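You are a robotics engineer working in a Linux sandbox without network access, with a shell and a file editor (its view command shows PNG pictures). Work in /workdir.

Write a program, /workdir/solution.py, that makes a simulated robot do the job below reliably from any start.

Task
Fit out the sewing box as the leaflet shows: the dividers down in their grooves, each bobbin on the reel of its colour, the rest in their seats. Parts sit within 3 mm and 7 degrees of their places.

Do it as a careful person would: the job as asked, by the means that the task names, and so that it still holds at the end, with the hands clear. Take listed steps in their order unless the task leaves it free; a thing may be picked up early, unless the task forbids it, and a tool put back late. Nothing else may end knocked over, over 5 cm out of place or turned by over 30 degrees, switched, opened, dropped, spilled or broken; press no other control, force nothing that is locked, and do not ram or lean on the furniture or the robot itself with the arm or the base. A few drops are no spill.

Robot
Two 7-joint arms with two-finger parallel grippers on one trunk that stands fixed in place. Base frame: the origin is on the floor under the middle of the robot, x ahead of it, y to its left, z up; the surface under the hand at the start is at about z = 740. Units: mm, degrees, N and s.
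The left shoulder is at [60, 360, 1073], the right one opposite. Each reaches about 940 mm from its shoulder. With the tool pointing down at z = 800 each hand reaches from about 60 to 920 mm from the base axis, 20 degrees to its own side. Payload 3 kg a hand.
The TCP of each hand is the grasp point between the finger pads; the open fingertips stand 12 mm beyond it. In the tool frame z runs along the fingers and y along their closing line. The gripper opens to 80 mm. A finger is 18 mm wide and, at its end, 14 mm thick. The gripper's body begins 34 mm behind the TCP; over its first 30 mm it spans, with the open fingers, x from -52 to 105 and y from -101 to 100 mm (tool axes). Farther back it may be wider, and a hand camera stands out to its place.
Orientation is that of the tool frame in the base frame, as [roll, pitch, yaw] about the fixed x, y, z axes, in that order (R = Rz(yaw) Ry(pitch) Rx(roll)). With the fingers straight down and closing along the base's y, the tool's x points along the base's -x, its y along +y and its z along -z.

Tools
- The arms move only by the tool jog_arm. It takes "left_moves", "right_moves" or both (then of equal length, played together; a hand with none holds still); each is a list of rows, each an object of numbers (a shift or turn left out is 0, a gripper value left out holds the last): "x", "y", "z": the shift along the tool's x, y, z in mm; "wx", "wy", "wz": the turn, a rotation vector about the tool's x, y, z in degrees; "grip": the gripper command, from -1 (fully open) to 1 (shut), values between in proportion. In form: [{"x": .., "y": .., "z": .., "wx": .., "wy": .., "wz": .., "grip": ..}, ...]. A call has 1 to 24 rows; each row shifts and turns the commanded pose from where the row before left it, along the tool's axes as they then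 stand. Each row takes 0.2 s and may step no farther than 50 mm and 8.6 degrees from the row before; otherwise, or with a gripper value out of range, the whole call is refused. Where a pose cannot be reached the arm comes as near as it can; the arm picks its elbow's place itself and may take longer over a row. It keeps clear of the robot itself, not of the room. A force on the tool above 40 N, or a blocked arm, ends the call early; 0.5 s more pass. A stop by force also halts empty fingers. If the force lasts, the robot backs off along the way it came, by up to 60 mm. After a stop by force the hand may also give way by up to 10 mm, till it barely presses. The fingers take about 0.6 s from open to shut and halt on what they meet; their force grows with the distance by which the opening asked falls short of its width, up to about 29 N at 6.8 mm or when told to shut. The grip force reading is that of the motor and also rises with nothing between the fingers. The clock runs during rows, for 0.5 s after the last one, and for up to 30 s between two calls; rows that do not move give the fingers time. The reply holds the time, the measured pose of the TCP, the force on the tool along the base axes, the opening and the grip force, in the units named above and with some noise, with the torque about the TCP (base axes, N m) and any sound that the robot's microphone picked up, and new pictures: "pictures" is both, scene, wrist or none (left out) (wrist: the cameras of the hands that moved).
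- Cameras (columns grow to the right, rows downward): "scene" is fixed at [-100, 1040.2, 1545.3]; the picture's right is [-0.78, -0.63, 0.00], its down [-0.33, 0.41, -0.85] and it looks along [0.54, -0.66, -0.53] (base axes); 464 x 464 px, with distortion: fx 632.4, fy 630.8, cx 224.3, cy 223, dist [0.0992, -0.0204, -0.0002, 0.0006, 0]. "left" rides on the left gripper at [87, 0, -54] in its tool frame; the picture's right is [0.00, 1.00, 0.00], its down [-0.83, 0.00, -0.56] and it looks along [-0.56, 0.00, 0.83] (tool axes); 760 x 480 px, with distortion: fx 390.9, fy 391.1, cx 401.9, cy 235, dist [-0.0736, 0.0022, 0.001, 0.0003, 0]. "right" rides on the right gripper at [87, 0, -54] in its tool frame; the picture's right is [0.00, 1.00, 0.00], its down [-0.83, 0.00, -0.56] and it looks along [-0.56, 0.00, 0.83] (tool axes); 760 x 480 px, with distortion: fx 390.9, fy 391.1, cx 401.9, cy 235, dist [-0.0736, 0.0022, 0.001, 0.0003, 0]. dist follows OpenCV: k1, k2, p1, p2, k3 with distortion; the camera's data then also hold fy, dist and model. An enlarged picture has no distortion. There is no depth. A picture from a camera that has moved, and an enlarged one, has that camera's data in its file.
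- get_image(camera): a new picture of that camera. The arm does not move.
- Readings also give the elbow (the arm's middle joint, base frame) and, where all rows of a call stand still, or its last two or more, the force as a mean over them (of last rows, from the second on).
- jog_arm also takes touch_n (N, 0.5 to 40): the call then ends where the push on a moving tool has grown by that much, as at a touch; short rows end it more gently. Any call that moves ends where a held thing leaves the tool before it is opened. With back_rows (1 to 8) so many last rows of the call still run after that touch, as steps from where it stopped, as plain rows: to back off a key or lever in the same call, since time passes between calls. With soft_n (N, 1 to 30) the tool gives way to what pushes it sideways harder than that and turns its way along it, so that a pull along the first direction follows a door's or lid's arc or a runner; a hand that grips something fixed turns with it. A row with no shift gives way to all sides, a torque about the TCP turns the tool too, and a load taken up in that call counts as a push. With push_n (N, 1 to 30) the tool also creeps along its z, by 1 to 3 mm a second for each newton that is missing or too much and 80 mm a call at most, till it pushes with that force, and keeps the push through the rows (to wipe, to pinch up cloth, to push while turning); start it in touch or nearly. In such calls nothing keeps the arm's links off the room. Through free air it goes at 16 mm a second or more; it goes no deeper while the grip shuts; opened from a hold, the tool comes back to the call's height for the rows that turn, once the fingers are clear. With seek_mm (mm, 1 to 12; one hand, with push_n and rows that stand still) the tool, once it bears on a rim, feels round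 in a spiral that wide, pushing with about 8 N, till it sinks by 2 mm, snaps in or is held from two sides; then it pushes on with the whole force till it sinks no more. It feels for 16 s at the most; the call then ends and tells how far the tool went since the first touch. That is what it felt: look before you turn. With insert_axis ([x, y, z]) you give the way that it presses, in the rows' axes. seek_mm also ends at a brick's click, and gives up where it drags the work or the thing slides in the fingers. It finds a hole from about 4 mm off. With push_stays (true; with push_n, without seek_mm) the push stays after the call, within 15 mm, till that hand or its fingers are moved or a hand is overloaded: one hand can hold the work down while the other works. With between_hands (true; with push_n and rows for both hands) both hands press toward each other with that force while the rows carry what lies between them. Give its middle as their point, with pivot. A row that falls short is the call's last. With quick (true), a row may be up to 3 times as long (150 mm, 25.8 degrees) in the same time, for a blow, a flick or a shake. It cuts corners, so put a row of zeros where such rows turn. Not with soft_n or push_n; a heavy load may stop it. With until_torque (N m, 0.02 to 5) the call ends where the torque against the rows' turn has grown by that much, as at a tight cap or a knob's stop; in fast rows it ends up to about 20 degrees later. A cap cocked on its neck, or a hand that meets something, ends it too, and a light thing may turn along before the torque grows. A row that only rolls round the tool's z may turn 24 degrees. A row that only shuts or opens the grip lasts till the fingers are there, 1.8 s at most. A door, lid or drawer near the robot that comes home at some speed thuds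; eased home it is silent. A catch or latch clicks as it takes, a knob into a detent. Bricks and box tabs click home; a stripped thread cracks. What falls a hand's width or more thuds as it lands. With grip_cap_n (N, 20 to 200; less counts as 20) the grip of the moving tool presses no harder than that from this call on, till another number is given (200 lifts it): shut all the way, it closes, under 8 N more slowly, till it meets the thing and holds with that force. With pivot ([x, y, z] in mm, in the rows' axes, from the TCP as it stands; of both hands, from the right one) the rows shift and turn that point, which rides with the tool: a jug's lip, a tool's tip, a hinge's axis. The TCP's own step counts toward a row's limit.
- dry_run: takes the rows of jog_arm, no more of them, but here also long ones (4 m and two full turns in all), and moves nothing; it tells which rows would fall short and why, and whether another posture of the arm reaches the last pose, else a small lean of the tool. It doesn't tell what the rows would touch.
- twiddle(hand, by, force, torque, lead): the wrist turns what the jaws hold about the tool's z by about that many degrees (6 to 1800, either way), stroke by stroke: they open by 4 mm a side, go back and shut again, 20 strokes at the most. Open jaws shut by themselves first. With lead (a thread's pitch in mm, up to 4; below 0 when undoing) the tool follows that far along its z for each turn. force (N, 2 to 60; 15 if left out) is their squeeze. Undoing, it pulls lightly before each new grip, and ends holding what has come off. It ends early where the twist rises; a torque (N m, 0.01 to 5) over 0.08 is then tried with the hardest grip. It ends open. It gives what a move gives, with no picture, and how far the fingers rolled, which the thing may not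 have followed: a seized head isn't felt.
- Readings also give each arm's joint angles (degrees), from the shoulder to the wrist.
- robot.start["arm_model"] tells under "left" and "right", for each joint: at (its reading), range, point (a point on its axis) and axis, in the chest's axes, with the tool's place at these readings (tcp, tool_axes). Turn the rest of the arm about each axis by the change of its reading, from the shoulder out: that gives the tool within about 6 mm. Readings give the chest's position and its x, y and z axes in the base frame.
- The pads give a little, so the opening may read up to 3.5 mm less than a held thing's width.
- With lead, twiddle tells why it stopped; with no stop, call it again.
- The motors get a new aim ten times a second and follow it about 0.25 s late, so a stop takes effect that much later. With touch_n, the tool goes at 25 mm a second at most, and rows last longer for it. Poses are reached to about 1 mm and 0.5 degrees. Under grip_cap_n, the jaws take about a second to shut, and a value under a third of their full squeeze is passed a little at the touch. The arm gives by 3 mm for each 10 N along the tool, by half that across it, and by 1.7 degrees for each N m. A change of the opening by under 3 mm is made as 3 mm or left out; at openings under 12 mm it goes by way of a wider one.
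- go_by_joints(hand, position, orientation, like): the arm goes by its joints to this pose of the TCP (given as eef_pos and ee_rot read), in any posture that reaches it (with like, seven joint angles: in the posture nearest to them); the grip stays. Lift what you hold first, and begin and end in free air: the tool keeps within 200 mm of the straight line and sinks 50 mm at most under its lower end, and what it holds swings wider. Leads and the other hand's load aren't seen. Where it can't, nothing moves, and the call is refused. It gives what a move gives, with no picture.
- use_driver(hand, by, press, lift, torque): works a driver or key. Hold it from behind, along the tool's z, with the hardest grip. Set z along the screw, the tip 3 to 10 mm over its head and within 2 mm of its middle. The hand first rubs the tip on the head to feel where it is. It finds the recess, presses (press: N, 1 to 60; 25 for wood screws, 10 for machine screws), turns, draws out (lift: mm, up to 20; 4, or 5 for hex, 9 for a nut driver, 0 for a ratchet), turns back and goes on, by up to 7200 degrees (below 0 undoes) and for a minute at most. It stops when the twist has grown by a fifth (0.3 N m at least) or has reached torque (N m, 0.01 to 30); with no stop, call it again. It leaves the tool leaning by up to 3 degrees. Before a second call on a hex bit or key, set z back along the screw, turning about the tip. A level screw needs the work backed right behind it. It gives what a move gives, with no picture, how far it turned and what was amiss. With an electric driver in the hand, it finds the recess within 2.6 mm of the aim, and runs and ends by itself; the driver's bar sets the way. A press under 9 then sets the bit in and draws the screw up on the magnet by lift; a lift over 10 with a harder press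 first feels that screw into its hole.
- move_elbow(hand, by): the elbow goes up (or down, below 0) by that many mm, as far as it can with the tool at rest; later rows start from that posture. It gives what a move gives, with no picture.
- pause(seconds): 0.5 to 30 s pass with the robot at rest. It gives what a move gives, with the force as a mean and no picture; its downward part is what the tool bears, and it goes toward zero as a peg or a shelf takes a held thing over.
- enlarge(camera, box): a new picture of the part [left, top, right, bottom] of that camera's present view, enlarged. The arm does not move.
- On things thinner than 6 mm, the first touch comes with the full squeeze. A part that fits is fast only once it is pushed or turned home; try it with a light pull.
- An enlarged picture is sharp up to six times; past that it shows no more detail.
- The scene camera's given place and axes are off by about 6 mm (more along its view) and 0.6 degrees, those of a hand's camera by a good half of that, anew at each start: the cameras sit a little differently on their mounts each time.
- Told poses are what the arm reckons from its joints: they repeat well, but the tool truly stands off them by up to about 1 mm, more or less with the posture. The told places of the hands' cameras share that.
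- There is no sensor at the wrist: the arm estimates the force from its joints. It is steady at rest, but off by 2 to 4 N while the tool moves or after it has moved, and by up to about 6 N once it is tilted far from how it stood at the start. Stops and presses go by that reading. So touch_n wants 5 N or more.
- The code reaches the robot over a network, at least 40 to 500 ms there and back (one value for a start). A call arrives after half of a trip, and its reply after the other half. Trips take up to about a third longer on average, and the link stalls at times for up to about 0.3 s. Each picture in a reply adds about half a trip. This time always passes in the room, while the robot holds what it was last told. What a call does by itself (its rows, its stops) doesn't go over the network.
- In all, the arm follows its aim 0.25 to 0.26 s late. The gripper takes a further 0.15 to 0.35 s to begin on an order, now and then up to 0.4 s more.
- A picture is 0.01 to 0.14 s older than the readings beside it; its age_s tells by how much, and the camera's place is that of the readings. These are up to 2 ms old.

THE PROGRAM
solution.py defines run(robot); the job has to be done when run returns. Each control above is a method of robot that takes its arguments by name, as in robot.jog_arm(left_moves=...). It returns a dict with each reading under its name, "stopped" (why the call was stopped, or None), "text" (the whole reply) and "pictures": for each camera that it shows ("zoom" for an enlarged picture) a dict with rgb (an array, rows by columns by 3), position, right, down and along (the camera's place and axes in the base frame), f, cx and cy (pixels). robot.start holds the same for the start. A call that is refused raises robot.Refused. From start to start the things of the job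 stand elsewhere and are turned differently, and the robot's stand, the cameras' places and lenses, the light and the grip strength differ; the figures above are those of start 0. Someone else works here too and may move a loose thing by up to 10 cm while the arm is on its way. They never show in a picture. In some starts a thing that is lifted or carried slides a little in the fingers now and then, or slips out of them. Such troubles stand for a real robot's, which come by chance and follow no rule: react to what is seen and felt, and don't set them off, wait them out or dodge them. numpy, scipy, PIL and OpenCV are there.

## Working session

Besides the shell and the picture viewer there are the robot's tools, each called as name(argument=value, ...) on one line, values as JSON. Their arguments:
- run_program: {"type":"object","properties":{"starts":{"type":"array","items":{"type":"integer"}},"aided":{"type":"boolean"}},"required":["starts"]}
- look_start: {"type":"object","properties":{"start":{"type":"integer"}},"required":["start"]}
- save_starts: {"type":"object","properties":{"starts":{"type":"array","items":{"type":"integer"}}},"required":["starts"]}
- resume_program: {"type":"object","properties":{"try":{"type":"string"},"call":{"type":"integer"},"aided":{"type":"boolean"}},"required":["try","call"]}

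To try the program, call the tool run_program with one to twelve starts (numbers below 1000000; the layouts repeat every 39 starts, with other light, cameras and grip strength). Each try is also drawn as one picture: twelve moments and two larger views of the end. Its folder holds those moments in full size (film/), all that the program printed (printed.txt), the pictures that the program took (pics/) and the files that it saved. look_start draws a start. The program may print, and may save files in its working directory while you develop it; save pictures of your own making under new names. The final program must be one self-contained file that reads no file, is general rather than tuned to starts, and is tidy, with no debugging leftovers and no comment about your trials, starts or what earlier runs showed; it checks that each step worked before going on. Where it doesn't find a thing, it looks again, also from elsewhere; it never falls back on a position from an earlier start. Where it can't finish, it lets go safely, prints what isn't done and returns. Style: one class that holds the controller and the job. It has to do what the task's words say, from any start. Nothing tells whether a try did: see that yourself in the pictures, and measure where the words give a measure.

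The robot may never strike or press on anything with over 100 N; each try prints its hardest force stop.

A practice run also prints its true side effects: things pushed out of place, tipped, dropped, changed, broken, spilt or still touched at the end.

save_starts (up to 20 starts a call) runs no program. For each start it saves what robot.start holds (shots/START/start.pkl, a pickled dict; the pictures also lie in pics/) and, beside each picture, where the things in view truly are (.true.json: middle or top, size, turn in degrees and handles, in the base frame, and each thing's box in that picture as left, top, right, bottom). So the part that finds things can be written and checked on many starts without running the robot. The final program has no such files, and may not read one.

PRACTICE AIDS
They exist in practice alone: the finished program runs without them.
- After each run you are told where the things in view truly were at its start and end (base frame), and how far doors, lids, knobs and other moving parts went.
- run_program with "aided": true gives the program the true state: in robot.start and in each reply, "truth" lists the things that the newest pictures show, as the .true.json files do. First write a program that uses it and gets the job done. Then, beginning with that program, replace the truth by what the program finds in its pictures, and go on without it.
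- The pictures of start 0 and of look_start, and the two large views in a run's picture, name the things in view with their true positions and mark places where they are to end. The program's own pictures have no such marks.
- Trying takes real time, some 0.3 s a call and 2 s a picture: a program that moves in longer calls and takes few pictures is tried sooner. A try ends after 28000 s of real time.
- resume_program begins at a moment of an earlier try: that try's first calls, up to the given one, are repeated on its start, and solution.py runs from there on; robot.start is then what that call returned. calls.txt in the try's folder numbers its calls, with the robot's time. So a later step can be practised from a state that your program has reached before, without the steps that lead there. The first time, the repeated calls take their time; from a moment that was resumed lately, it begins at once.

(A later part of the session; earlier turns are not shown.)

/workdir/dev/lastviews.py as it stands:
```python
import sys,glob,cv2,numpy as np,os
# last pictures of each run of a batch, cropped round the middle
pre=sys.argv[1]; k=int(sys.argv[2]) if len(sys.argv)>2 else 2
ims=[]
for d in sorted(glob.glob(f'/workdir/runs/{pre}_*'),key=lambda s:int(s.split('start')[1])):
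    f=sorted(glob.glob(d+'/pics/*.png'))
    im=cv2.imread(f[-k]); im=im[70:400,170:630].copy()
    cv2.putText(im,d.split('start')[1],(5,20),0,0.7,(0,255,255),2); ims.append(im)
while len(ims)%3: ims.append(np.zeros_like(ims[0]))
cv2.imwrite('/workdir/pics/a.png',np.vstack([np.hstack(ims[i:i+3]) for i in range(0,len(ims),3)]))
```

run_program(starts=[3028,3029,3030,3031,3032,3033,3034,3035,3036,3037,3038,3039])

```text
start 3028: the program ran to its end; ended at 712 s after 244 calls; force stops 0; side effects: none; picture: runs/048_start3028/film.png
truly, at the start (base frame, mm): sewing box middle [565.0, 236.0, 774.0], turned -83.0 degrees; long divider middle [555.0, 501.0, 759.0], turned -2.0 degrees; short divider middle [554.0, 465.0, 759.0], turned -2.0 degrees; short divider middle [553.0, 429.0, 759.0], turned -2.0 degrees; red cotton reel middle [444.0, 1.0, 760.0], turned -178.0 degrees; red bobbin middle [739.0, 198.0, 746.0], turned -123.0 degrees; yellow cotton reel middle [629.0, -44.0, 760.0], turned -2.0 degrees; yellow bobbin middle [682.0, -203.0, 746.0], turned 15.0 degrees; green cotton reel middle [460.0, -111.0, 760.0], turned -145.0 degrees; green bobbin middle [426.0, 243.0, 746.0], turned 138.0 degrees; blue cotton reel middle [363.0, -117.0, 760.0], turned 57.0 degrees; blue bobbin middle [683.0, -94.0, 746.0], turned 122.0 degrees; purple cotton reel middle [583.0, 53.0, 760.0], turned -56.0 degrees; purple bobbin middle [667.0, 41.0, 746.0], turned 118.0 degrees; needle tube middle [525.0, 3.0, 772.0], turned 75.0 degrees; round tape measure middle [840.0, -79.0, 750.0], turned 165.0 degrees
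truly, at the end (base frame, mm): sewing box middle [564.0, 236.0, 774.0], turned -83.0 degrees; long divider middle [564.0, 236.0, 765.0], turned -83.0 degrees; short divider middle [570.0, 191.0, 765.0], turned 7.0 degrees; short divider middle [559.0, 281.0, 765.0], turned 7.0 degrees; red cotton reel middle [592.0, 348.0, 772.0], turned 156.0 degrees; red bobbin middle [592.0, 349.0, 798.0], turned -113.0 degrees; yellow cotton reel middle [597.0, 308.0, 772.0], turned -36.0 degrees; yellow bobbin middle [596.0, 308.0, 798.0], turned 65.0 degrees; green cotton reel middle [601.0, 261.0, 772.0], turned -155.0 degrees; green bobbin middle [601.0, 260.0, 798.0], turned 143.0 degrees; blue cotton reel middle [613.0, 173.0, 772.0], turned 102.0 degrees; blue bobbin middle [613.0, 174.0, 798.0], turned 137.0 degrees; purple cotton reel middle [616.0, 133.0, 772.0], turned -71.0 degrees; purple bobbin middle [616.0, 132.0, 798.0], turned 118.0 degrees; needle tube middle [606.0, 220.0, 784.0], turned 76.0 degrees; round tape measure middle [516.0, 319.0, 762.0], turned 140.0 degrees
The box is fitted out.

start 3029: the program ran to its end; ended at 717 s after 241 calls; force stops 0; side effects: none; picture: runs/048_start3029/film.png
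truly, at the start (base frame, mm): sewing box middle [695.0, 226.0, 774.0], turned -73.0 degrees; long divider middle [553.0, 543.0, 759.0], turned 24.0 degrees; short divider middle [568.0, 510.0, 759.0], turned 24.0 degrees; short divider middle [583.0, 478.0, 759.0], turned 24.0 degrees; red cotton reel middle [528.0, 351.0, 760.0], turned 22.0 degrees; red bobbin middle [507.0, 291.0, 746.0], turned -85.0 degrees; yellow cotton reel middle [472.0, -185.0, 760.0], turned 56.0 degrees; yellow bobbin middle [514.0, -132.0, 746.0], turned -138.0 degrees; green cotton reel middle [590.0, -7.0, 760.0], turned 163.0 degrees; green bobbin middle [829.0, -126.0, 746.0], turned 153.0 degrees; blue cotton reel middle [535.0, 113.0, 760.0], turned -144.0 degrees; blue bobbin middle [679.0, -21.0, 746.0], turned -113.0 degrees; purple cotton reel middle [601.0, -77.0, 760.0], turned -90.0 degrees; purple bobbin middle [722.0, -2.0, 746.0], turned 176.0 degrees; needle tube middle [673.0, 31.0, 772.0], turned 125.0 degrees; round tape measure middle [399.0, 245.0, 750.0], turned 31.0 degrees
truly, at the end (base frame, mm): sewing box middle [695.0, 226.0, 774.0], turned -73.0 degrees; long divider middle [695.0, 226.0, 765.0], turned -73.0 degrees; short divider middle [708.0, 183.0, 765.0], turned 18.0 degrees; short divider middle [681.0, 269.0, 765.0], turned 18.0 degrees; red cotton reel middle [700.0, 342.0, 772.0], turned -33.0 degrees; red bobbin middle [700.0, 342.0, 798.0], turned -75.0 degrees; yellow cotton reel middle [713.0, 302.0, 772.0], turned 51.0 degrees; yellow bobbin middle [713.0, 302.0, 798.0], turned -104.0 degrees; green cotton reel middle [727.0, 257.0, 772.0], turned 143.0 degrees; green bobbin middle [727.0, 257.0, 798.0], turned -161.0 degrees; blue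 cotton reel middle [754.0, 173.0, 772.0], turned -180.0 degrees; blue bobbin middle [753.0, 173.0, 798.0], turned 177.0 degrees; purple cotton reel middle [766.0, 133.0, 772.0], turned -105.0 degrees; purple bobbin middle [766.0, 133.0, 798.0], turned -129.0 degrees; needle tube middle [739.0, 218.0, 784.0], turned 139.0 degrees; round tape measure middle [632.0, 297.0, 762.0], turned 31.0 degrees
The box is fitted out.

start 3030: the program ran to its end; ended at 693 s after 251 calls; force stops 0; side effects: none; picture: runs/048_start3030/film.png
truly, at the start (base frame, mm): sewing box middle [490.0, 280.0, 774.0], turned -164.0 degrees; long divider middle [540.0, 509.0, 759.0], turned -5.0 degrees; short divider middle [537.0, 473.0, 759.0], turned -5.0 degrees; short divider middle [534.0, 437.0, 759.0], turned -5.0 degrees; red cotton reel middle [548.0, 117.0, 760.0], turned -130.0 degrees; red bobbin middle [601.0, 22.0, 746.0], turned -16.0 degrees; yellow cotton reel middle [649.0, 39.0, 760.0], turned -4.0 degrees; yellow bobbin middle [690.0, 38.0, 746.0], turned 88.0 degrees; green cotton reel middle [367.0, 106.0, 760.0], turned -29.0 degrees; green bobbin middle [433.0, -23.0, 746.0], turned 137.0 degrees; blue cotton reel middle [734.0, 286.0, 760.0], turned -31.0 degrees; blue bobbin middle [471.0, 104.0, 746.0], turned 2.0 degrees; purple cotton reel middle [719.0, 118.0, 760.0], turned 93.0 degrees; purple bobbin middle [841.0, -7.0, 746.0], turned -4.0 degrees; needle tube middle [784.0, 206.0, 772.0], turned 159.0 degrees; round tape measure middle [722.0, -55.0, 750.0], turned 82.0 degrees
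truly, at the end (base frame, mm): sewing box middle [490.0, 280.0, 774.0], turned -163.0 degrees; long divider middle [490.0, 281.0, 765.0], turned 17.0 degrees; short divider middle [533.0, 294.0, 765.0], turned -74.0 degrees; short divider middle [447.0, 268.0, 765.0], turned -73.0 degrees; red cotton reel middle [606.0, 273.0, 772.0], turned -98.0 degrees; red bobbin middle [606.0, 273.0, 798.0], turned 9.0 degrees; yellow cotton reel middle [567.0, 261.0, 772.0], turned 31.0 degrees; yellow bobbin middle [568.0, 261.0, 798.0], turned 98.0 degrees; green cotton reel middle [521.0, 247.0, 772.0], turned 15.0 degrees; green bobbin middle [521.0, 248.0, 798.0], turned 120.0 degrees; blue cotton reel middle [437.0, 223.0, 772.0], turned -26.0 degrees; blue bobbin middle [436.0, 223.0, 798.0], turned 17.0 degrees; purple cotton reel middle [398.0, 211.0, 772.0], turned 118.0 degrees; purple bobbin middle [396.0, 211.0, 798.0], turned -120.0 degrees; needle tube middle [482.0, 236.0, 784.0], turned 154.0 degrees; round tape measure middle [563.0, 342.0, 762.0], turned 2.0 degrees
The box is fitted out.

start 3031: the program ran to its end; ended at 735 s after 242 calls; force stops 0; side effects: none; picture: runs/048_start3031/film.png
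truly, at the start (base frame, mm): sewing box middle [449.0, 120.0, 774.0], turned -7.0 degrees; long divider middle [579.0, 353.0, 759.0], turned -25.0 degrees; short divider middle [564.0, 320.0, 759.0], turned -25.0 degrees; short divider middle [548.0, 288.0, 759.0], turned -25.0 degrees; red cotton reel middle [687.0, -121.0, 760.0], turned 103.0 degrees; red bobbin middle [506.0, -193.0, 746.0], turned 143.0 degrees; yellow cotton reel middle [716.0, 106.0, 760.0], turned -51.0 degrees; yellow bobbin middle [586.0, -185.0, 746.0], turned 42.0 degrees; green cotton reel middle [513.0, -47.0, 760.0], turned -7.0 degrees; green bobbin middle [726.0, -259.0, 746.0], turned -92.0 degrees; blue cotton reel middle [842.0, -228.0, 760.0], turned 170.0 degrees; blue bobbin middle [337.0, -134.0, 746.0], turned 145.0 degrees; purple cotton reel middle [570.0, -59.0, 760.0], turned -139.0 degrees; purple bobbin middle [668.0, 225.0, 746.0], turned 127.0 degrees; needle tube middle [773.0, -126.0, 772.0], turned 80.0 degrees; round tape measure middle [656.0, 133.0, 750.0], turned 97.0 degrees
truly, at the end (base frame, mm): sewing box middle [449.0, 120.0, 774.0], turned -7.0 degrees; long divider middle [449.0, 120.0, 765.0], turned -7.0 degrees; short divider middle [405.0, 125.0, 765.0], turned -97.0 degrees; short divider middle [494.0, 115.0, 765.0], turned -97.0 degrees; red cotton reel middle [345.0, 172.0, 772.0], turned 98.0 degrees; red bobbin middle [345.0, 173.0, 798.0], turned -177.0 degrees; yellow cotton reel middle [386.0, 168.0, 772.0], turned -43.0 degrees; yellow bobbin middle [386.0, 167.0, 798.0], turned 72.0 degrees; green cotton reel middle [433.0, 162.0, 772.0], turned -27.0 degrees; green bobbin middle [434.0, 162.0, 798.0], turned -53.0 degrees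; blue cotton reel middle [521.0, 151.0, 772.0], turned 40.0 degrees; blue bobbin middle [521.0, 152.0, 798.0], turned 150.0 degrees; purple cotton reel middle [563.0, 147.0, 772.0], turned -164.0 degrees; purple bobbin middle [561.0, 147.0, 798.0], turned 122.0 degrees; needle tube middle [474.0, 157.0, 784.0], turned 110.0 degrees; round tape measure middle [358.0, 91.0, 762.0], turned 177.0 degrees
yellow reel: it is not where it was
The box is fitted out.

start 3032: the program ran to its end; ended at 870 s after 310 calls; force stops 0; side effects: none; picture: runs/048_start3032/film.png
truly, at the start (base frame, mm): sewing box middle [702.0, 126.0, 774.0], turned -105.0 degrees; long divider middle [591.0, 420.0, 759.0], turned -26.0 degrees; short divider middle [575.0, 388.0, 759.0], turned -26.0 degrees; short divider middle [559.0, 356.0, 759.0], turned -26.0 degrees; red cotton reel middle [613.0, -329.0, 760.0], turned 137.0 degrees; red bobbin middle [809.0, -209.0, 746.0], turned -54.0 degrees; yellow cotton reel middle [595.0, -275.0, 760.0], turned 152.0 degrees; yellow bobbin middle [714.0, -72.0, 746.0], turned -1.0 degrees; green cotton reel middle [517.0, 205.0, 760.0], turned -147.0 degrees; green bobbin middle [669.0, -96.0, 746.0], turned -160.0 degrees; blue cotton reel middle [493.0, -10.0, 760.0], turned 45.0 degrees; blue bobbin middle [594.0, -168.0, 746.0], turned -6.0 degrees; purple cotton reel middle [550.0, 107.0, 760.0], turned 111.0 degrees; purple bobbin middle [617.0, -124.0, 746.0], turned -104.0 degrees; needle tube middle [762.0, -112.0, 772.0], turned -73.0 degrees; round tape measure middle [461.0, -306.0, 750.0], turned -97.0 degrees
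truly, at the end (base frame, mm): sewing box middle [701.0, 126.0, 774.0], turned -105.0 degrees; long divider middle [701.0, 126.0, 765.0], turned -105.0 degrees; short divider middle [713.0, 169.0, 765.0], turned -15.0 degrees; short divider middle [690.0, 82.0, 765.0], turned -15.0 degrees; red cotton reel middle [768.0, 220.0, 772.0], turned -105.0 degrees; red bobbin middle [768.0, 221.0, 798.0], turned -34.0 degrees; yellow cotton reel middle [758.0, 180.0, 772.0], turned -97.0 degrees; yellow bobbin middle [758.0, 181.0, 798.0], turned 9.0 degrees; green cotton reel middle [745.0, 135.0, 772.0], turned 143.0 degrees; green bobbin middle [745.0, 135.0, 798.0], turned -135.0 degrees; blue cotton reel middle [723.0, 50.0, 772.0], turned 70.0 degrees; blue bobbin middle [723.0, 50.0, 798.0], turned 9.0 degrees; purple cotton reel middle [711.0, 10.0, 772.0], turned 51.0 degrees; purple bobbin middle [713.0, 10.0, 798.0], turned -99.0 degrees; needle tube middle [735.0, 95.0, 784.0], turned 118.0 degrees; round tape measure middle [687.0, 221.0, 762.0], turned -102.0 degrees
red reel: it is not where it was
The box is fitted out.

start 3033: the program ran to its end; ended at 620 s after 232 calls; force stops 0; side effects: none; picture: runs/048_start3033/film.png
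truly, at the start (base frame, mm): sewing box middle [570.0, 52.0, 774.0], turned -171.0 degrees; long divider middle [591.0, 324.0, 759.0], turned -10.0 degrees; short divider middle [585.0, 288.0, 759.0], turned -10.0 degrees; short divider middle [579.0, 253.0, 759.0], turned -10.0 degrees; red cotton reel middle [814.0, -2.0, 760.0], turned 34.0 degrees; red bobbin middle [832.0, -152.0, 746.0], turned 101.0 degrees; yellow cotton reel middle [523.0, -220.0, 760.0], turned -78.0 degrees; yellow bobbin middle [734.0, 219.0, 746.0], turned 46.0 degrees; green cotton reel middle [758.0, -91.0, 760.0], turned -155.0 degrees; green bobbin middle [670.0, -97.0, 746.0], turned 71.0 degrees; blue cotton reel middle [812.0, 169.0, 760.0], turned 51.0 degrees; blue bobbin middle [818.0, -353.0, 746.0], turned 25.0 degrees; purple cotton reel middle [584.0, -377.0, 760.0], turned -92.0 degrees; purple bobbin middle [778.0, -167.0, 746.0], turned -62.0 degrees; needle tube middle [519.0, -88.0, 772.0], turned -9.0 degrees; round tape measure middle [872.0, -263.0, 750.0], turned -5.0 degrees
truly, at the end (base frame, mm): sewing box middle [570.0, 52.0, 774.0], turned -171.0 degrees; long divider middle [570.0, 52.0, 765.0], turned 9.0 degrees; short divider middle [614.0, 59.0, 765.0], turned -81.0 degrees; short divider middle [525.0, 45.0, 765.0], turned -81.0 degrees; red cotton reel middle [683.0, 30.0, 772.0], turned -171.0 degrees; red bobbin middle [684.0, 29.0, 798.0], turned -29.0 degrees; yellow cotton reel middle [643.0, 23.0, 772.0], turned -74.0 degrees; yellow bobbin middle [644.0, 23.0, 798.0], turned 26.0 degrees; green cotton reel middle [595.0, 15.0, 772.0], turned -150.0 degrees; green bobbin middle [596.0, 16.0, 798.0], turned 86.0 degrees; blue cotton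 reel middle [509.0, 2.0, 772.0], turned 56.0 degrees; blue bobbin middle [509.0, 2.0, 798.0], turned 65.0 degrees; purple cotton reel middle [469.0, -4.0, 772.0], turned -67.0 degrees; purple bobbin middle [469.0, -4.0, 798.0], turned -41.0 degrees; needle tube middle [555.0, 9.0, 784.0], turned -4.0 degrees; round tape measure middle [651.0, 105.0, 762.0], turned -130.0 degrees
The box is fitted out.

start 3034: the program ran to its end; ended at 698 s after 251 calls; force stops 0; side effects: none; picture: runs/048_start3034/film.png
truly, at the start (base frame, mm): sewing box middle [589.0, 199.0, 774.0], turned -52.0 degrees; long divider middle [660.0, 468.0, 759.0], turned 3.0 degrees; short divider middle [662.0, 432.0, 759.0], turned 3.0 degrees; short divider middle [664.0, 396.0, 759.0], turned 3.0 degrees; red cotton reel middle [620.0, -43.0, 760.0], turned 164.0 degrees; red bobbin middle [706.0, -58.0, 746.0], turned 130.0 degrees; yellow cotton reel middle [383.0, 36.0, 760.0], turned 19.0 degrees; yellow bobbin middle [800.0, 30.0, 746.0], turned 93.0 degrees; green cotton reel middle [498.0, -32.0, 760.0], turned 166.0 degrees; green bobbin middle [547.0, 3.0, 746.0], turned 153.0 degrees; blue cotton reel middle [575.0, -116.0, 760.0], turned 18.0 degrees; blue bobbin middle [532.0, -233.0, 746.0], turned -105.0 degrees; purple cotton reel middle [836.0, -81.0, 760.0], turned -75.0 degrees; purple bobbin middle [663.0, -146.0, 746.0], turned -157.0 degrees; needle tube middle [623.0, -97.0, 772.0], turned -40.0 degrees; round tape measure middle [737.0, -211.0, 750.0], turned -134.0 degrees
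truly, at the end (base frame, mm): sewing box middle [589.0, 199.0, 774.0], turned -52.0 degrees; long divider middle [589.0, 199.0, 765.0], turned -52.0 degrees; short divider middle [617.0, 163.0, 765.0], turned 38.0 degrees; short divider middle [561.0, 234.0, 765.0], turned 38.0 degrees; red cotton reel middle [554.0, 309.0, 772.0], turned 159.0 degrees; red bobbin middle [554.0, 309.0, 798.0], turned 155.0 degrees; yellow cotton reel middle [578.0, 277.0, 772.0], turned 17.0 degrees; yellow bobbin middle [579.0, 277.0, 798.0], turned -119.0 degrees; green cotton reel middle [609.0, 239.0, 772.0], turned 177.0 degrees; green bobbin middle [609.0, 239.0, 798.0], turned 177.0 degrees; blue cotton reel middle [663.0, 170.0, 772.0], turned 12.0 degrees; blue bobbin middle [663.0, 170.0, 798.0], turned -70.0 degrees; purple cotton reel middle [688.0, 138.0, 772.0], turned -100.0 degrees; purple bobbin middle [689.0, 138.0, 798.0], turned -12.0 degrees; needle tube middle [633.0, 207.0, 784.0], turned -15.0 degrees; round tape measure middle [504.0, 244.0, 762.0], turned -144.0 degrees
yellow bobbin: it slipped out of the fingers
The box is fitted out.

start 3035: the program ran to its end; ended at 812 s after 286 calls; force stops 0; side effects: none; picture: runs/048_start3035/film.png
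truly, at the start (base frame, mm): sewing box middle [491.0, 53.0, 774.0], turned -4.0 degrees; long divider middle [690.0, 389.0, 759.0], turned -3.0 degrees; short divider middle [689.0, 353.0, 759.0], turned -3.0 degrees; short divider middle [687.0, 317.0, 759.0], turned -3.0 degrees; red cotton reel middle [567.0, -106.0, 760.0], turned -78.0 degrees; red bobbin middle [755.0, -110.0, 746.0], turned 147.0 degrees; yellow cotton reel middle [345.0, -82.0, 760.0], turned -122.0 degrees; yellow bobbin middle [557.0, -156.0, 746.0], turned -25.0 degrees; green cotton reel middle [385.0, -195.0, 760.0], turned -145.0 degrees; green bobbin middle [722.0, -191.0, 746.0], turned 18.0 degrees; blue cotton reel middle [624.0, 186.0, 760.0], turned 151.0 degrees; blue bobbin middle [577.0, -376.0, 746.0], turned 129.0 degrees; purple cotton reel middle [727.0, 2.0, 760.0], turned 0.0 degrees; purple bobbin middle [419.0, -130.0, 746.0], turned -88.0 degrees; needle tube middle [516.0, -160.0, 772.0], turned 16.0 degrees; round tape measure middle [606.0, -232.0, 750.0], turned 165.0 degrees
truly, at the end (base frame, mm): sewing box middle [492.0, 52.0, 774.0], turned -4.0 degrees; long divider middle [492.0, 52.0, 765.0], turned -4.0 degrees; short divider middle [447.0, 55.0, 765.0], turned -94.0 degrees; short divider middle [537.0, 50.0, 765.0], turned -94.0 degrees; red cotton reel middle [385.0, 100.0, 772.0], turned -93.0 degrees; red bobbin middle [386.0, 100.0, 798.0], turned -173.0 degrees; yellow cotton reel middle [426.0, 97.0, 772.0], turned -157.0 degrees; yellow bobbin middle [426.0, 97.0, 798.0], turned 54.0 degrees; green cotton reel middle [474.0, 93.0, 772.0], turned -160.0 degrees; green bobbin middle [475.0, 94.0, 798.0], turned 47.0 degrees; blue cotton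 reel middle [562.0, 88.0, 772.0], turned 166.0 degrees; blue bobbin middle [563.0, 88.0, 798.0], turned 173.0 degrees; purple cotton reel middle [604.0, 85.0, 772.0], turned 5.0 degrees; purple bobbin middle [603.0, 85.0, 798.0], turned -83.0 degrees; needle tube middle [515.0, 91.0, 784.0], turned 20.0 degrees; round tape measure middle [402.0, 20.0, 762.0], turned -167.0 degrees
The box is fitted out.

start 3036: the program ran to its end; ended at 688 s after 225 calls; force stops 0; side effects: none; picture: runs/048_start3036/film.png
truly, at the start (base frame, mm): sewing box middle [468.0, 129.0, 774.0], turned -159.0 degrees; long divider middle [651.0, 395.0, 759.0], turned 0.0 degrees; short divider middle [651.0, 359.0, 759.0], turned 0.0 degrees; short divider middle [651.0, 323.0, 759.0], turned 0.0 degrees; red cotton reel middle [758.0, -349.0, 760.0], turned -26.0 degrees; red bobbin middle [724.0, -238.0, 746.0], turned 96.0 degrees; yellow cotton reel middle [715.0, -82.0, 760.0], turned 60.0 degrees; yellow bobbin middle [612.0, -71.0, 746.0], turned -169.0 degrees; green cotton reel middle [771.0, 176.0, 760.0], turned -37.0 degrees; green bobbin middle [424.0, -306.0, 746.0], turned 150.0 degrees; blue cotton reel middle [681.0, -27.0, 760.0], turned -71.0 degrees; blue bobbin middle [484.0, -119.0, 746.0], turned 67.0 degrees; purple cotton reel middle [808.0, -172.0, 760.0], turned -10.0 degrees; purple bobbin middle [709.0, 25.0, 746.0], turned -93.0 degrees; needle tube middle [717.0, -201.0, 772.0], turned -2.0 degrees; round tape measure middle [636.0, -274.0, 750.0], turned -38.0 degrees
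truly, at the end (base frame, mm): sewing box middle [468.0, 129.0, 774.0], turned -159.0 degrees; long divider middle [468.0, 130.0, 765.0], turned 21.0 degrees; short divider middle [510.0, 146.0, 765.0], turned -69.0 degrees; short divider middle [426.0, 113.0, 765.0], turned -69.0 degrees; red cotton reel middle [584.0, 132.0, 772.0], turned 9.0 degrees; red bobbin middle [584.0, 131.0, 798.0], turned -114.0 degrees; yellow cotton reel middle [547.0, 117.0, 772.0], turned 75.0 degrees; yellow bobbin middle [547.0, 117.0, 798.0], turned -153.0 degrees; green cotton reel middle [502.0, 99.0, 772.0], turned -16.0 degrees; green bobbin middle [502.0, 99.0, 798.0], turned -175.0 degrees; blue cotton reel middle [420.0, 68.0, 772.0], turned -66.0 degrees; blue bobbin middle [420.0, 68.0, 798.0], turned 67.0 degrees; purple cotton reel middle [381.0, 52.0, 772.0], turned 16.0 degrees; purple bobbin middle [382.0, 53.0, 798.0], turned -108.0 degrees; needle tube middle [464.0, 85.0, 784.0], turned 33.0 degrees; round tape measure middle [537.0, 197.0, 762.0], turned -83.0 degrees
The box is fitted out.

start 3037: the program ran to its end; ended at 1981 s after 323 calls; force stops 0; side effects: none; picture: runs/048_start3037/film.png
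truly, at the start (base frame, mm): sewing box middle [515.0, 288.0, 774.0], turned -128.0 degrees; long divider middle [609.0, 587.0, 759.0], turned -9.0 degrees; short divider middle [604.0, 551.0, 759.0], turned -9.0 degrees; short divider middle [599.0, 516.0, 759.0], turned -9.0 degrees; red cotton reel middle [842.0, 13.0, 760.0], turned 106.0 degrees; red bobbin middle [744.0, 463.0, 746.0], turned 26.0 degrees; yellow cotton reel middle [751.0, 187.0, 760.0], turned 75.0 degrees; yellow bobbin middle [673.0, 49.0, 746.0], turned 8.0 degrees; green cotton reel middle [703.0, 97.0, 760.0], turned 170.0 degrees; green bobbin middle [542.0, 85.0, 746.0], turned -127.0 degrees; blue cotton reel middle [592.0, 63.0, 760.0], turned -111.0 degrees; blue bobbin middle [522.0, -36.0, 746.0], turned 51.0 degrees; purple cotton reel middle [673.0, -52.0, 760.0], turned -157.0 degrees; purple bobbin middle [740.0, 275.0, 746.0], turned 147.0 degrees; needle tube middle [307.0, 4.0, 772.0], turned 118.0 degrees; round tape measure middle [404.0, -1.0, 750.0], turned -111.0 degrees
truly, at the end (base frame, mm): sewing box middle [515.0, 289.0, 774.0], turned -128.0 degrees; long divider middle [516.0, 288.0, 765.0], turned 52.0 degrees; short divider middle [543.0, 324.0, 765.0], turned -38.0 degrees; short divider middle [488.0, 253.0, 765.0], turned -38.0 degrees; red cotton reel middle [918.0, 53.0, 760.0], turned 115.0 degrees; red bobbin middle [744.0, 463.0, 746.0], turned 26.0 degrees; yellow cotton reel middle [751.0, 187.0, 760.0], turned 75.0 degrees; yellow bobbin middle [673.0, 49.0, 746.0], turned 8.0 degrees; green cotton reel middle [703.0, 97.0, 760.0], turned 170.0 degrees; green bobbin middle [542.0, 85.0, 746.0], turned -127.0 degrees; blue cotton reel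 middle [592.0, 63.0, 760.0], turned -111.0 degrees; blue bobbin middle [522.0, -36.0, 746.0], turned 51.0 degrees; purple cotton reel middle [673.0, -52.0, 760.0], turned -157.0 degrees; purple bobbin middle [740.0, 275.0, 746.0], turned 147.0 degrees; needle tube middle [307.0, 4.0, 772.0], turned 118.0 degrees; round tape measure middle [404.0, -1.0, 750.0], turned -111.0 degrees
red reel: the fingers did not get hold of it
red reel: no hand can get at it
red reel: no hand can get at it
red reel: no hand can get at it
red reel: no hand can get at it
red reel: no hand can get at it
red reel: no hand can get at it
red reel: no hand can get at it
red reel: no hand can get at it
red reel: no hand can get at it
red reel: no hand can get at it
red reel: no hand can get at it
red reel: no hand can get at it
red reel: no hand can get at it
red reel: no hand can get at it
red reel: no hand can get at it
red reel: no hand can get at it
red reel: no hand can get at it
red reel: no hand can get at it
red reel: no hand can get at it
red reel: no hand can get at it
red reel: no hand can get at it
red reel: no hand can get at it
red reel: no hand can get at it
Not done: red reel, yellow reel, green reel, blue reel, purple reel, red bobbin, yellow bobbin, green bobbin, blue bobbin, purple bobbin, thimble, needle tube, pincushion, tape measure

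start 3038: the program ran to its end; ended at 840 s after 282 calls; force stops 0; side effects: none; picture: runs/048_start3038/film.png
truly, at the start (base frame, mm): sewing box middle [484.0, 261.0, 774.0], turned 81.0 degrees; long divider middle [675.0, 521.0, 759.0], turned 3.0 degrees; short divider middle [676.0, 485.0, 759.0], turned 3.0 degrees; short divider middle [678.0, 449.0, 759.0], turned 3.0 degrees; red cotton reel middle [518.0, -245.0, 760.0], turned 120.0 degrees; red bobbin middle [620.0, 307.0, 746.0], turned -103.0 degrees; yellow cotton reel middle [343.0, 84.0, 760.0], turned -165.0 degrees; yellow bobbin middle [477.0, -92.0, 746.0], turned -121.0 degrees; green cotton reel middle [462.0, 31.0, 760.0], turned 44.0 degrees; green bobbin middle [422.0, -106.0, 746.0], turned 144.0 degrees; blue cotton reel middle [312.0, 161.0, 760.0], turned 67.0 degrees; blue bobbin middle [724.0, -114.0, 746.0], turned -101.0 degrees; purple cotton reel middle [627.0, 54.0, 760.0], turned 5.0 degrees; purple bobbin middle [534.0, 27.0, 746.0], turned -138.0 degrees; needle tube middle [620.0, -174.0, 772.0], turned 56.0 degrees; round tape measure middle [637.0, -42.0, 750.0], turned -23.0 degrees
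truly, at the end (base frame, mm): sewing box middle [483.0, 258.0, 774.0], turned 81.0 degrees; long divider middle [483.0, 258.0, 765.0], turned -99.0 degrees; short divider middle [476.0, 214.0, 765.0], turned -9.0 degrees; short divider middle [491.0, 302.0, 765.0], turned 171.0 degrees; red cotton reel middle [427.0, 157.0, 772.0], turned 175.0 degrees; red bobbin middle [426.0, 157.0, 798.0], turned -123.0 degrees; yellow cotton reel middle [433.0, 197.0, 772.0], turned 159.0 degrees; yellow bobbin middle [433.0, 198.0, 798.0], turned -96.0 degrees; green cotton reel middle [441.0, 245.0, 772.0], turned -2.0 degrees; green bobbin middle [441.0, 245.0, 798.0], turned 170.0 degrees; blue cotton reel middle [455.0, 332.0, 772.0], turned 172.0 degrees; blue bobbin middle [455.0, 332.0, 798.0], turned -51.0 degrees; purple cotton reel middle [462.0, 372.0, 772.0], turned 98.0 degrees; purple bobbin middle [461.0, 372.0, 798.0], turned -98.0 degrees; needle tube middle [448.0, 285.0, 784.0], turned 96.0 degrees; round tape measure middle [507.0, 165.0, 762.0], turned 77.0 degrees
pincushion: it is not where it was
pincushion: it is not where it was
Not done: thimble, tape measure

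start 3039: the program ran to its end; ended at 613 s after 235 calls; force stops 0; side effects: none; picture: runs/048_start3039/film.png
truly, at the start (base frame, mm): sewing box middle [511.0, 183.0, 774.0], turned 5.0 degrees; long divider middle [735.0, 452.0, 759.0], turned -19.0 degrees; short divider middle [723.0, 418.0, 759.0], turned -19.0 degrees; short divider middle [712.0, 384.0, 759.0], turned -19.0 degrees; red cotton reel middle [569.0, -131.0, 760.0], turned 174.0 degrees; red bobbin middle [767.0, 170.0, 746.0], turned -150.0 degrees; yellow cotton reel middle [792.0, -155.0, 760.0], turned -2.0 degrees; yellow bobbin middle [782.0, -270.0, 746.0], turned -12.0 degrees; green cotton reel middle [547.0, -70.0, 760.0], turned -121.0 degrees; green bobbin middle [871.0, -140.0, 746.0], turned -49.0 degrees; blue cotton reel middle [677.0, -86.0, 760.0], turned -179.0 degrees; blue bobbin middle [645.0, -203.0, 746.0], turned 83.0 degrees; purple cotton reel middle [645.0, -38.0, 760.0], turned 155.0 degrees; purple bobbin middle [712.0, 78.0, 746.0], turned 126.0 degrees; needle tube middle [728.0, -66.0, 772.0], turned -9.0 degrees; round tape measure middle [567.0, -230.0, 750.0], turned -35.0 degrees
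truly, at the end (base frame, mm): sewing box middle [511.0, 184.0, 774.0], turned 5.0 degrees; long divider middle [511.0, 184.0, 765.0], turned 5.0 degrees; short divider middle [466.0, 180.0, 765.0], turned -85.0 degrees; short divider middle [555.0, 188.0, 765.0], turned -85.0 degrees; red cotton reel middle [399.0, 215.0, 772.0], turned 174.0 degrees; red bobbin middle [400.0, 214.0, 798.0], turned -161.0 degrees; yellow cotton reel middle [440.0, 217.0, 772.0], turned 3.0 degrees; yellow bobbin middle [440.0, 217.0, 798.0], turned 38.0 degrees; green cotton reel middle [488.0, 222.0, 772.0], turned -131.0 degrees; green bobbin middle [487.0, 222.0, 798.0], turned -169.0 degrees; blue cotton reel middle [575.0, 229.0, 772.0], turned -164.0 degrees; blue bobbin middle [575.0, 230.0, 798.0], turned 119.0 degrees; purple cotton reel middle [617.0, 233.0, 772.0], turned -179.0 degrees; purple bobbin middle [617.0, 233.0, 798.0], turned 135.0 degrees; needle tube middle [528.0, 225.0, 784.0], turned 16.0 degrees; round tape measure middle [427.0, 138.0, 762.0], turned 4.0 degrees
The box is fitted out.
```

```bash
cd /workdir
python3 dev/lastviews.py 048; cat src/a_head.py
```

```text
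"""Fit out the sewing box in the leaflet's order: dividers, reels, bobbins, then the rest.

Units are mm and degrees. A hand's pose is [x, y, z, yaw, pitch, roll], with the fingers
straight down at zero angles. A thing's frame is a 4 x 4 matrix with its origin in the middle
of its foot and its z pointing up.
"""
from contextlib import suppress
from itertools import product
from types import SimpleNamespace

import cv2
import numpy as np
from scipy.spatial import KDTree
from scipy.spatial.transform import Rotation

TABLE = 740.0
UP = np.array([0.0, 0.0, 1.0])
DOWN = np.diag([-1.0, 1.0, -1.0])
MAP_LOW, MAP_HIGH, MAP_STEP = np.array([220.0, -520.0]), np.array([1130.0, 760.0]), 2.5
STEEPNESS = 1.75  # of what stands beside the table

# The arms, and the hand as blocks (x from, x to, y from, y to, lowest z) in the tool frame.
SHOULDER = {"left": np.array([60.0, 360.0, 1073.0]), "right": np.array([60.0, -360.0, 1073.0])}
TWIST = {"left": (-195, 105), "right": (-105, 195)}
PARK = {"left": (400, 520, 1050, 0, 0, 0), "right": (400, -420, 1050, 0, 0, 0)}
LONGEST_STRETCH = 715.0
FINGERTIP = 12.0
HANDOVER = (480, 60, 920)
HAND_BLOCKS = ((-21, 21, 0, 102, -34), (-33, 33, 0, 102, -52), (-53, 0, 0, 18, -44),
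               (0, 106, 0, 15, -34), (-55, 55, 0, 55, -95))
FINGER_BLOCKS = ((-9, 9, 0, 14, 12), (-10, 10, 0, 17, -4), (-10, 10, 0, 20, -7.5),
                 (-11, 11, 0, 23.5, -11), (-11, 11, 0, 27, -15))
PAD_EDGES = (((8.96, 1, 10.1), (8.96, 9.47, 10.1)), ((8.96, 9.47, 10.1), (9.29, 9.34, -5.5)),
             ((9.29, 8, -5.5), (-7.65, 8, -5.5)), ((-7.65, 8, -5.5), (-7.65, 1, -5.5)))

# Each colour is a stretch of (log R/G, log B/G), counted from the colour of the table.
COLOURS = {
    "table": ((-0.02, 0.03), (0.03, -0.03)), "pale": ((0.13, -0.13), (0.23, -0.26)),
    "wood": ((0.33, -0.40), (0.47, -0.65)), "walnut": ((0.42, -0.28), (0.57, -0.48)),
    "red": ((0.70, -0.10), (1.40, -0.17)), "pink": ((0.45, 0.07), (0.60, 0.07)),
    "purple": ((0.22, 0.25), (0.55, 0.75)), "blue": ((-0.13, 0.14), (-0.35, 0.20)),
    "teal": ((-0.30, -0.13), (-1.00, -0.14)), "green": ((-0.10, -0.38), (-0.50, -0.75)),
    "yellow": ((0.26, -0.65), (0.33, -1.45)),
}
LABEL = {name: index for index, name in enumerate(COLOURS)}

# The box, in its own frame.
BOX_OUTER, BOX_INNER, BOX_ROUNDING = (140, 85), (131, 76), 1.0
BOX_UNDERSIDE, BOX_FLOOR, BOX_TOP = 1.8, 12.0, 37.8
PIN_X = {"red": -109, "yellow": -68, "green": -20, "blue": 68, "purple": 109}
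PIN_Y, PIN_RADIUS, PIN_TOP = 40, 2.5, 68
HOLDERS = {  # x, y, outer radius, top
    "needle tube": (21, 40, 11.5, 28), "thimble": (88, -39, 6.5, 28),
    "pincushion": (0, -39, 29, 18), "tape measure": (-88, -39, 26, 18),
}
DIVIDER_THICKNESS, DIVIDER_HEIGHT, GROOVE_X, NOTCH_WIDTH = 4.0, 26.0, 45.0, 4.6
RACK_SLOT, RACK_TOP = 6.0, 15.0

# Round parts: the visible profile as (radius, height, colour up to here), the width between
# the pads, and the height of the TCP over the foot.
REEL = ((13.5, 0), (13.5, 2), (12.5, 2), (12.5, 38), (13.5, 38), (13.5, 40)), 27, 37
BOBBIN = ((10.3, 0), (10.3, 1.2), (9.6, 1.2), (9.6, 10.5), (10.3, 10.5), (10.3, 11.7)), 21, 14.5
OTHERS = {
    "thimble": (((10.4, 0, "pale"), (8, 21.6, "pale"), (5, 22.7, "pale"), (2, 23.2, "pale")), 19, 19),
    "needle tube": (((7, 0, "pink"), (8, 1, "pink"), (8, 44, "pink"), (8.7, 44, "pale"),
                     (8.7, 60.5, "pale"), (4.5, 64, "pale")), 18, 53),
    "pincushion": (((25, 0, "wood"), (25, 13, "wood"), (23, 15, "red"), (26.5, 22, "red"),
                    (27, 29, "red"), (24, 36, "red"), (17, 41, "red"), (8, 43.5, "red")), 54, 34),
    "tape measure": (((20, 0, "teal"), (22, 2, "teal"), (22, 18, "teal"), (20, 20, "teal"),
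                      (5, 20, "teal"), (4.5, 20, "pale")), 44, 22),
}

# A part's state: where it was last, whether that is known well enough to reach for it, the
# tries to take it and to drag it free, and whether it sits in its place.
UNTOUCHED = {"frame": None, "known": False, "tries": 0, "drags": 0, "done": False}


class SewingBoxJob:
    """The controller and the job."""

    def __init__(self, robot):
        self.robot = robot
        self.troubles = (RuntimeError, ValueError, robot.Refused)
        self.read = dict(robot.start)
        self.aim = {hand: np.zeros(6) for hand in SHOULDER}
        self.aim = {hand: self.measured(hand) for hand in SHOULDER}
        self.told_mount, self.mount, self.table_colour = {}, {}, {}
        for hand in SHOULDER:
            camera = self.camera_frame(robot.start["pictures"][hand])
            self.told_mount[hand] = np.linalg.inv(self.tool(self.aim[hand])) @ camera
            self.mount[hand] = self.told_mount[hand]
        self.palette = self.make_palette()
        self.parts = self.make_parts()
        self.box = None
        self.table = self.room = None
        self.held = None
        self.clutter = np.zeros((0, 3))
        self.mishaps = {hand: [] for hand in SHOULDER}

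    # ---------------------------------------------------------------- geometry

    @staticmethod
    def frame(origin, angles=(0, 0, 0)):
        out = np.eye(4)
        out[:3, :3] = Rotation.from_euler("ZYX", angles, degrees=True).as_matrix()
        out[:3, 3] = origin
        return out

    def tool(self, pose):
        """The tool's frame at the pose."""
        out = self.frame(pose[:3], pose[3:])
        out[:3, :3] = out[:3, :3] @ DOWN
        return out

    @staticmethod
    def carry(frame, points):
        """The points, given in the frame, in the axes that the frame is given in."""
        return np.asarray(points, float) @ frame[:3, :3].T + frame[:3, 3]

    @staticmethod
    def nudged(frame, step, axes=np.eye(3), pivot=(0, 0, 0)):
        """The frame shifted along the axes by step[:3] and turned about them by step[3:],
        round a point of its own."""
        out = frame.copy()
        out[:3, :3] = cv2.Rodrigues(np.radians(axes @ step[3:]))[0] @ frame[:3, :3]
        out[:3, 3] += axes @ step[:3] + (frame - out)[:3, :3] @ pivot
        return out

    def turned(self, part, frame, turn):
        """The part's frame after a turn about its middle and its own axes."""
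        return self.nudged(frame, np.r_[0, 0, 0, turn], frame[:3, :3], part.middle)

    @staticmethod
    def angles(axes):
        return Rotation.from_matrix(axes[:3, :3]).as_euler("ZYX", degrees=True)

    @staticmethod
    def tilt(frame):
        return np.degrees(np.arccos(np.clip(frame[2, 2], -1, 1)))

    @staticmethod
    def heading(vector):
        return np.degrees(np.arctan2(vector[1], vector[0]))

    @staticmethod
    def ring(x, y, radius, z, count=36):
        angle = np.linspace(0, 2 * np.pi, count, endpoint=False)
        return np.c_[x + radius * np.cos(angle), y + radius * np.sin(angle), np.full(count, z)]

    # ---------------------------------------------------------------- the parts

    def make_parts(self):
        """All parts in the leaflet's order, each with its seat in the box's frame."""
        parts = [self.make_divider("long divider", 268.6, 0, 0),
                 self.make_divider("first short divider", 158.6, -GROOVE_X, 90),
                 self.make_divider("second short divider", 158.6, GROOVE_X, 90)]
        for kind, (profile, width, hold), level in (("reel", REEL, 0), ("bobbin", BOBBIN, 40)):
            for colour, x in PIN_X.items():
                painted = [(*corner, colour) for corner in profile]
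                parts.append(self.make_round(f"{colour} {kind}", painted, width, hold,
                                             (x, PIN_Y, BOX_FLOOR + level), PIN_TOP))
        for name, (profile, width, hold) in OTHERS.items():
            x, y, _, top = HOLDERS[name]
            parts.append(self.make_round(name, profile, width, hold, (x, y, BOX_FLOOR), top))
        return parts

    def make_divider(self, name, length, x, yaw):
        """A divider as points on its faces; its entry is the height at which it meets the box."""
        half = np.array([length, DIVIDER_THICKNESS, DIVIDER_HEIGHT]) / 2
        points, normals = [], []
        for axis, sign in product(range(3), (1, -1)):
            steps = [np.linspace(-size, size, int(size) + 1) for size in half]
            steps[axis] = [sign * half[axis]]
            points += product(*steps)
            normals += [sign * np.eye(3)[axis]] * (len(points) - len(normals))
        hull = list(product(np.linspace(-half[0], half[0], 60), (-half[1], half[1]), (0, half[2], 2 * half[2])))
        return SimpleNamespace(
            name=name, round=False, steel=False, length=length, long=x == 0, middle=UP * half[2],
            points=np.array(points) + UP * half[2], normals=np.array(normals), hull=np.array(hull),
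            labels=np.full(len(points), LABEL["wood"]), width=DIVIDER_THICKNESS, hold=24, entry=BOX_TOP,
            seat=self.frame((x, 0, BOX_FLOOR), (yaw, 0, 0)), **UNTOUCHED)

    def make_round(self, name, profile, width, hold, seat, entry):
        """A round part as points on its surface, with normals as long as the area they stand for."""
        corners = [(0, *profile[0][1:]), *profile, (0, *profile[-1][1:])]
        points, normals, labels = [], [], []
        for low, high in zip(corners, corners[1:]):
            rise = np.subtract(high[:2], low[:2])
            count = int(np.linalg.norm(rise) / 1.5) + 2
            for radius, z in np.linspace(low[:2], high[:2], count):
                points.append(self.ring(0, 0, radius, z, 72))
                normals.append(self.ring(0, 0, rise[1], -rise[0], 72) * radius / count)
                labels += [LABEL[high[2]]] * 72
        points = np.vstack(points)
        return SimpleNamespace(
            name=name, round=True, steel=name == "thimble", either_way=entry == PIN_TOP,
            middle=UP * profile[-1][1] / 2, points=points, normals=np.vstack(normals), hull=points[::7],
            labels=np.array(labels), colour=LABEL[profile[len(profile) // 2 - 1][2]], width=width, hold=hold,
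            entry=entry, seat=self.frame(seat), **UNTOUCHED)
```

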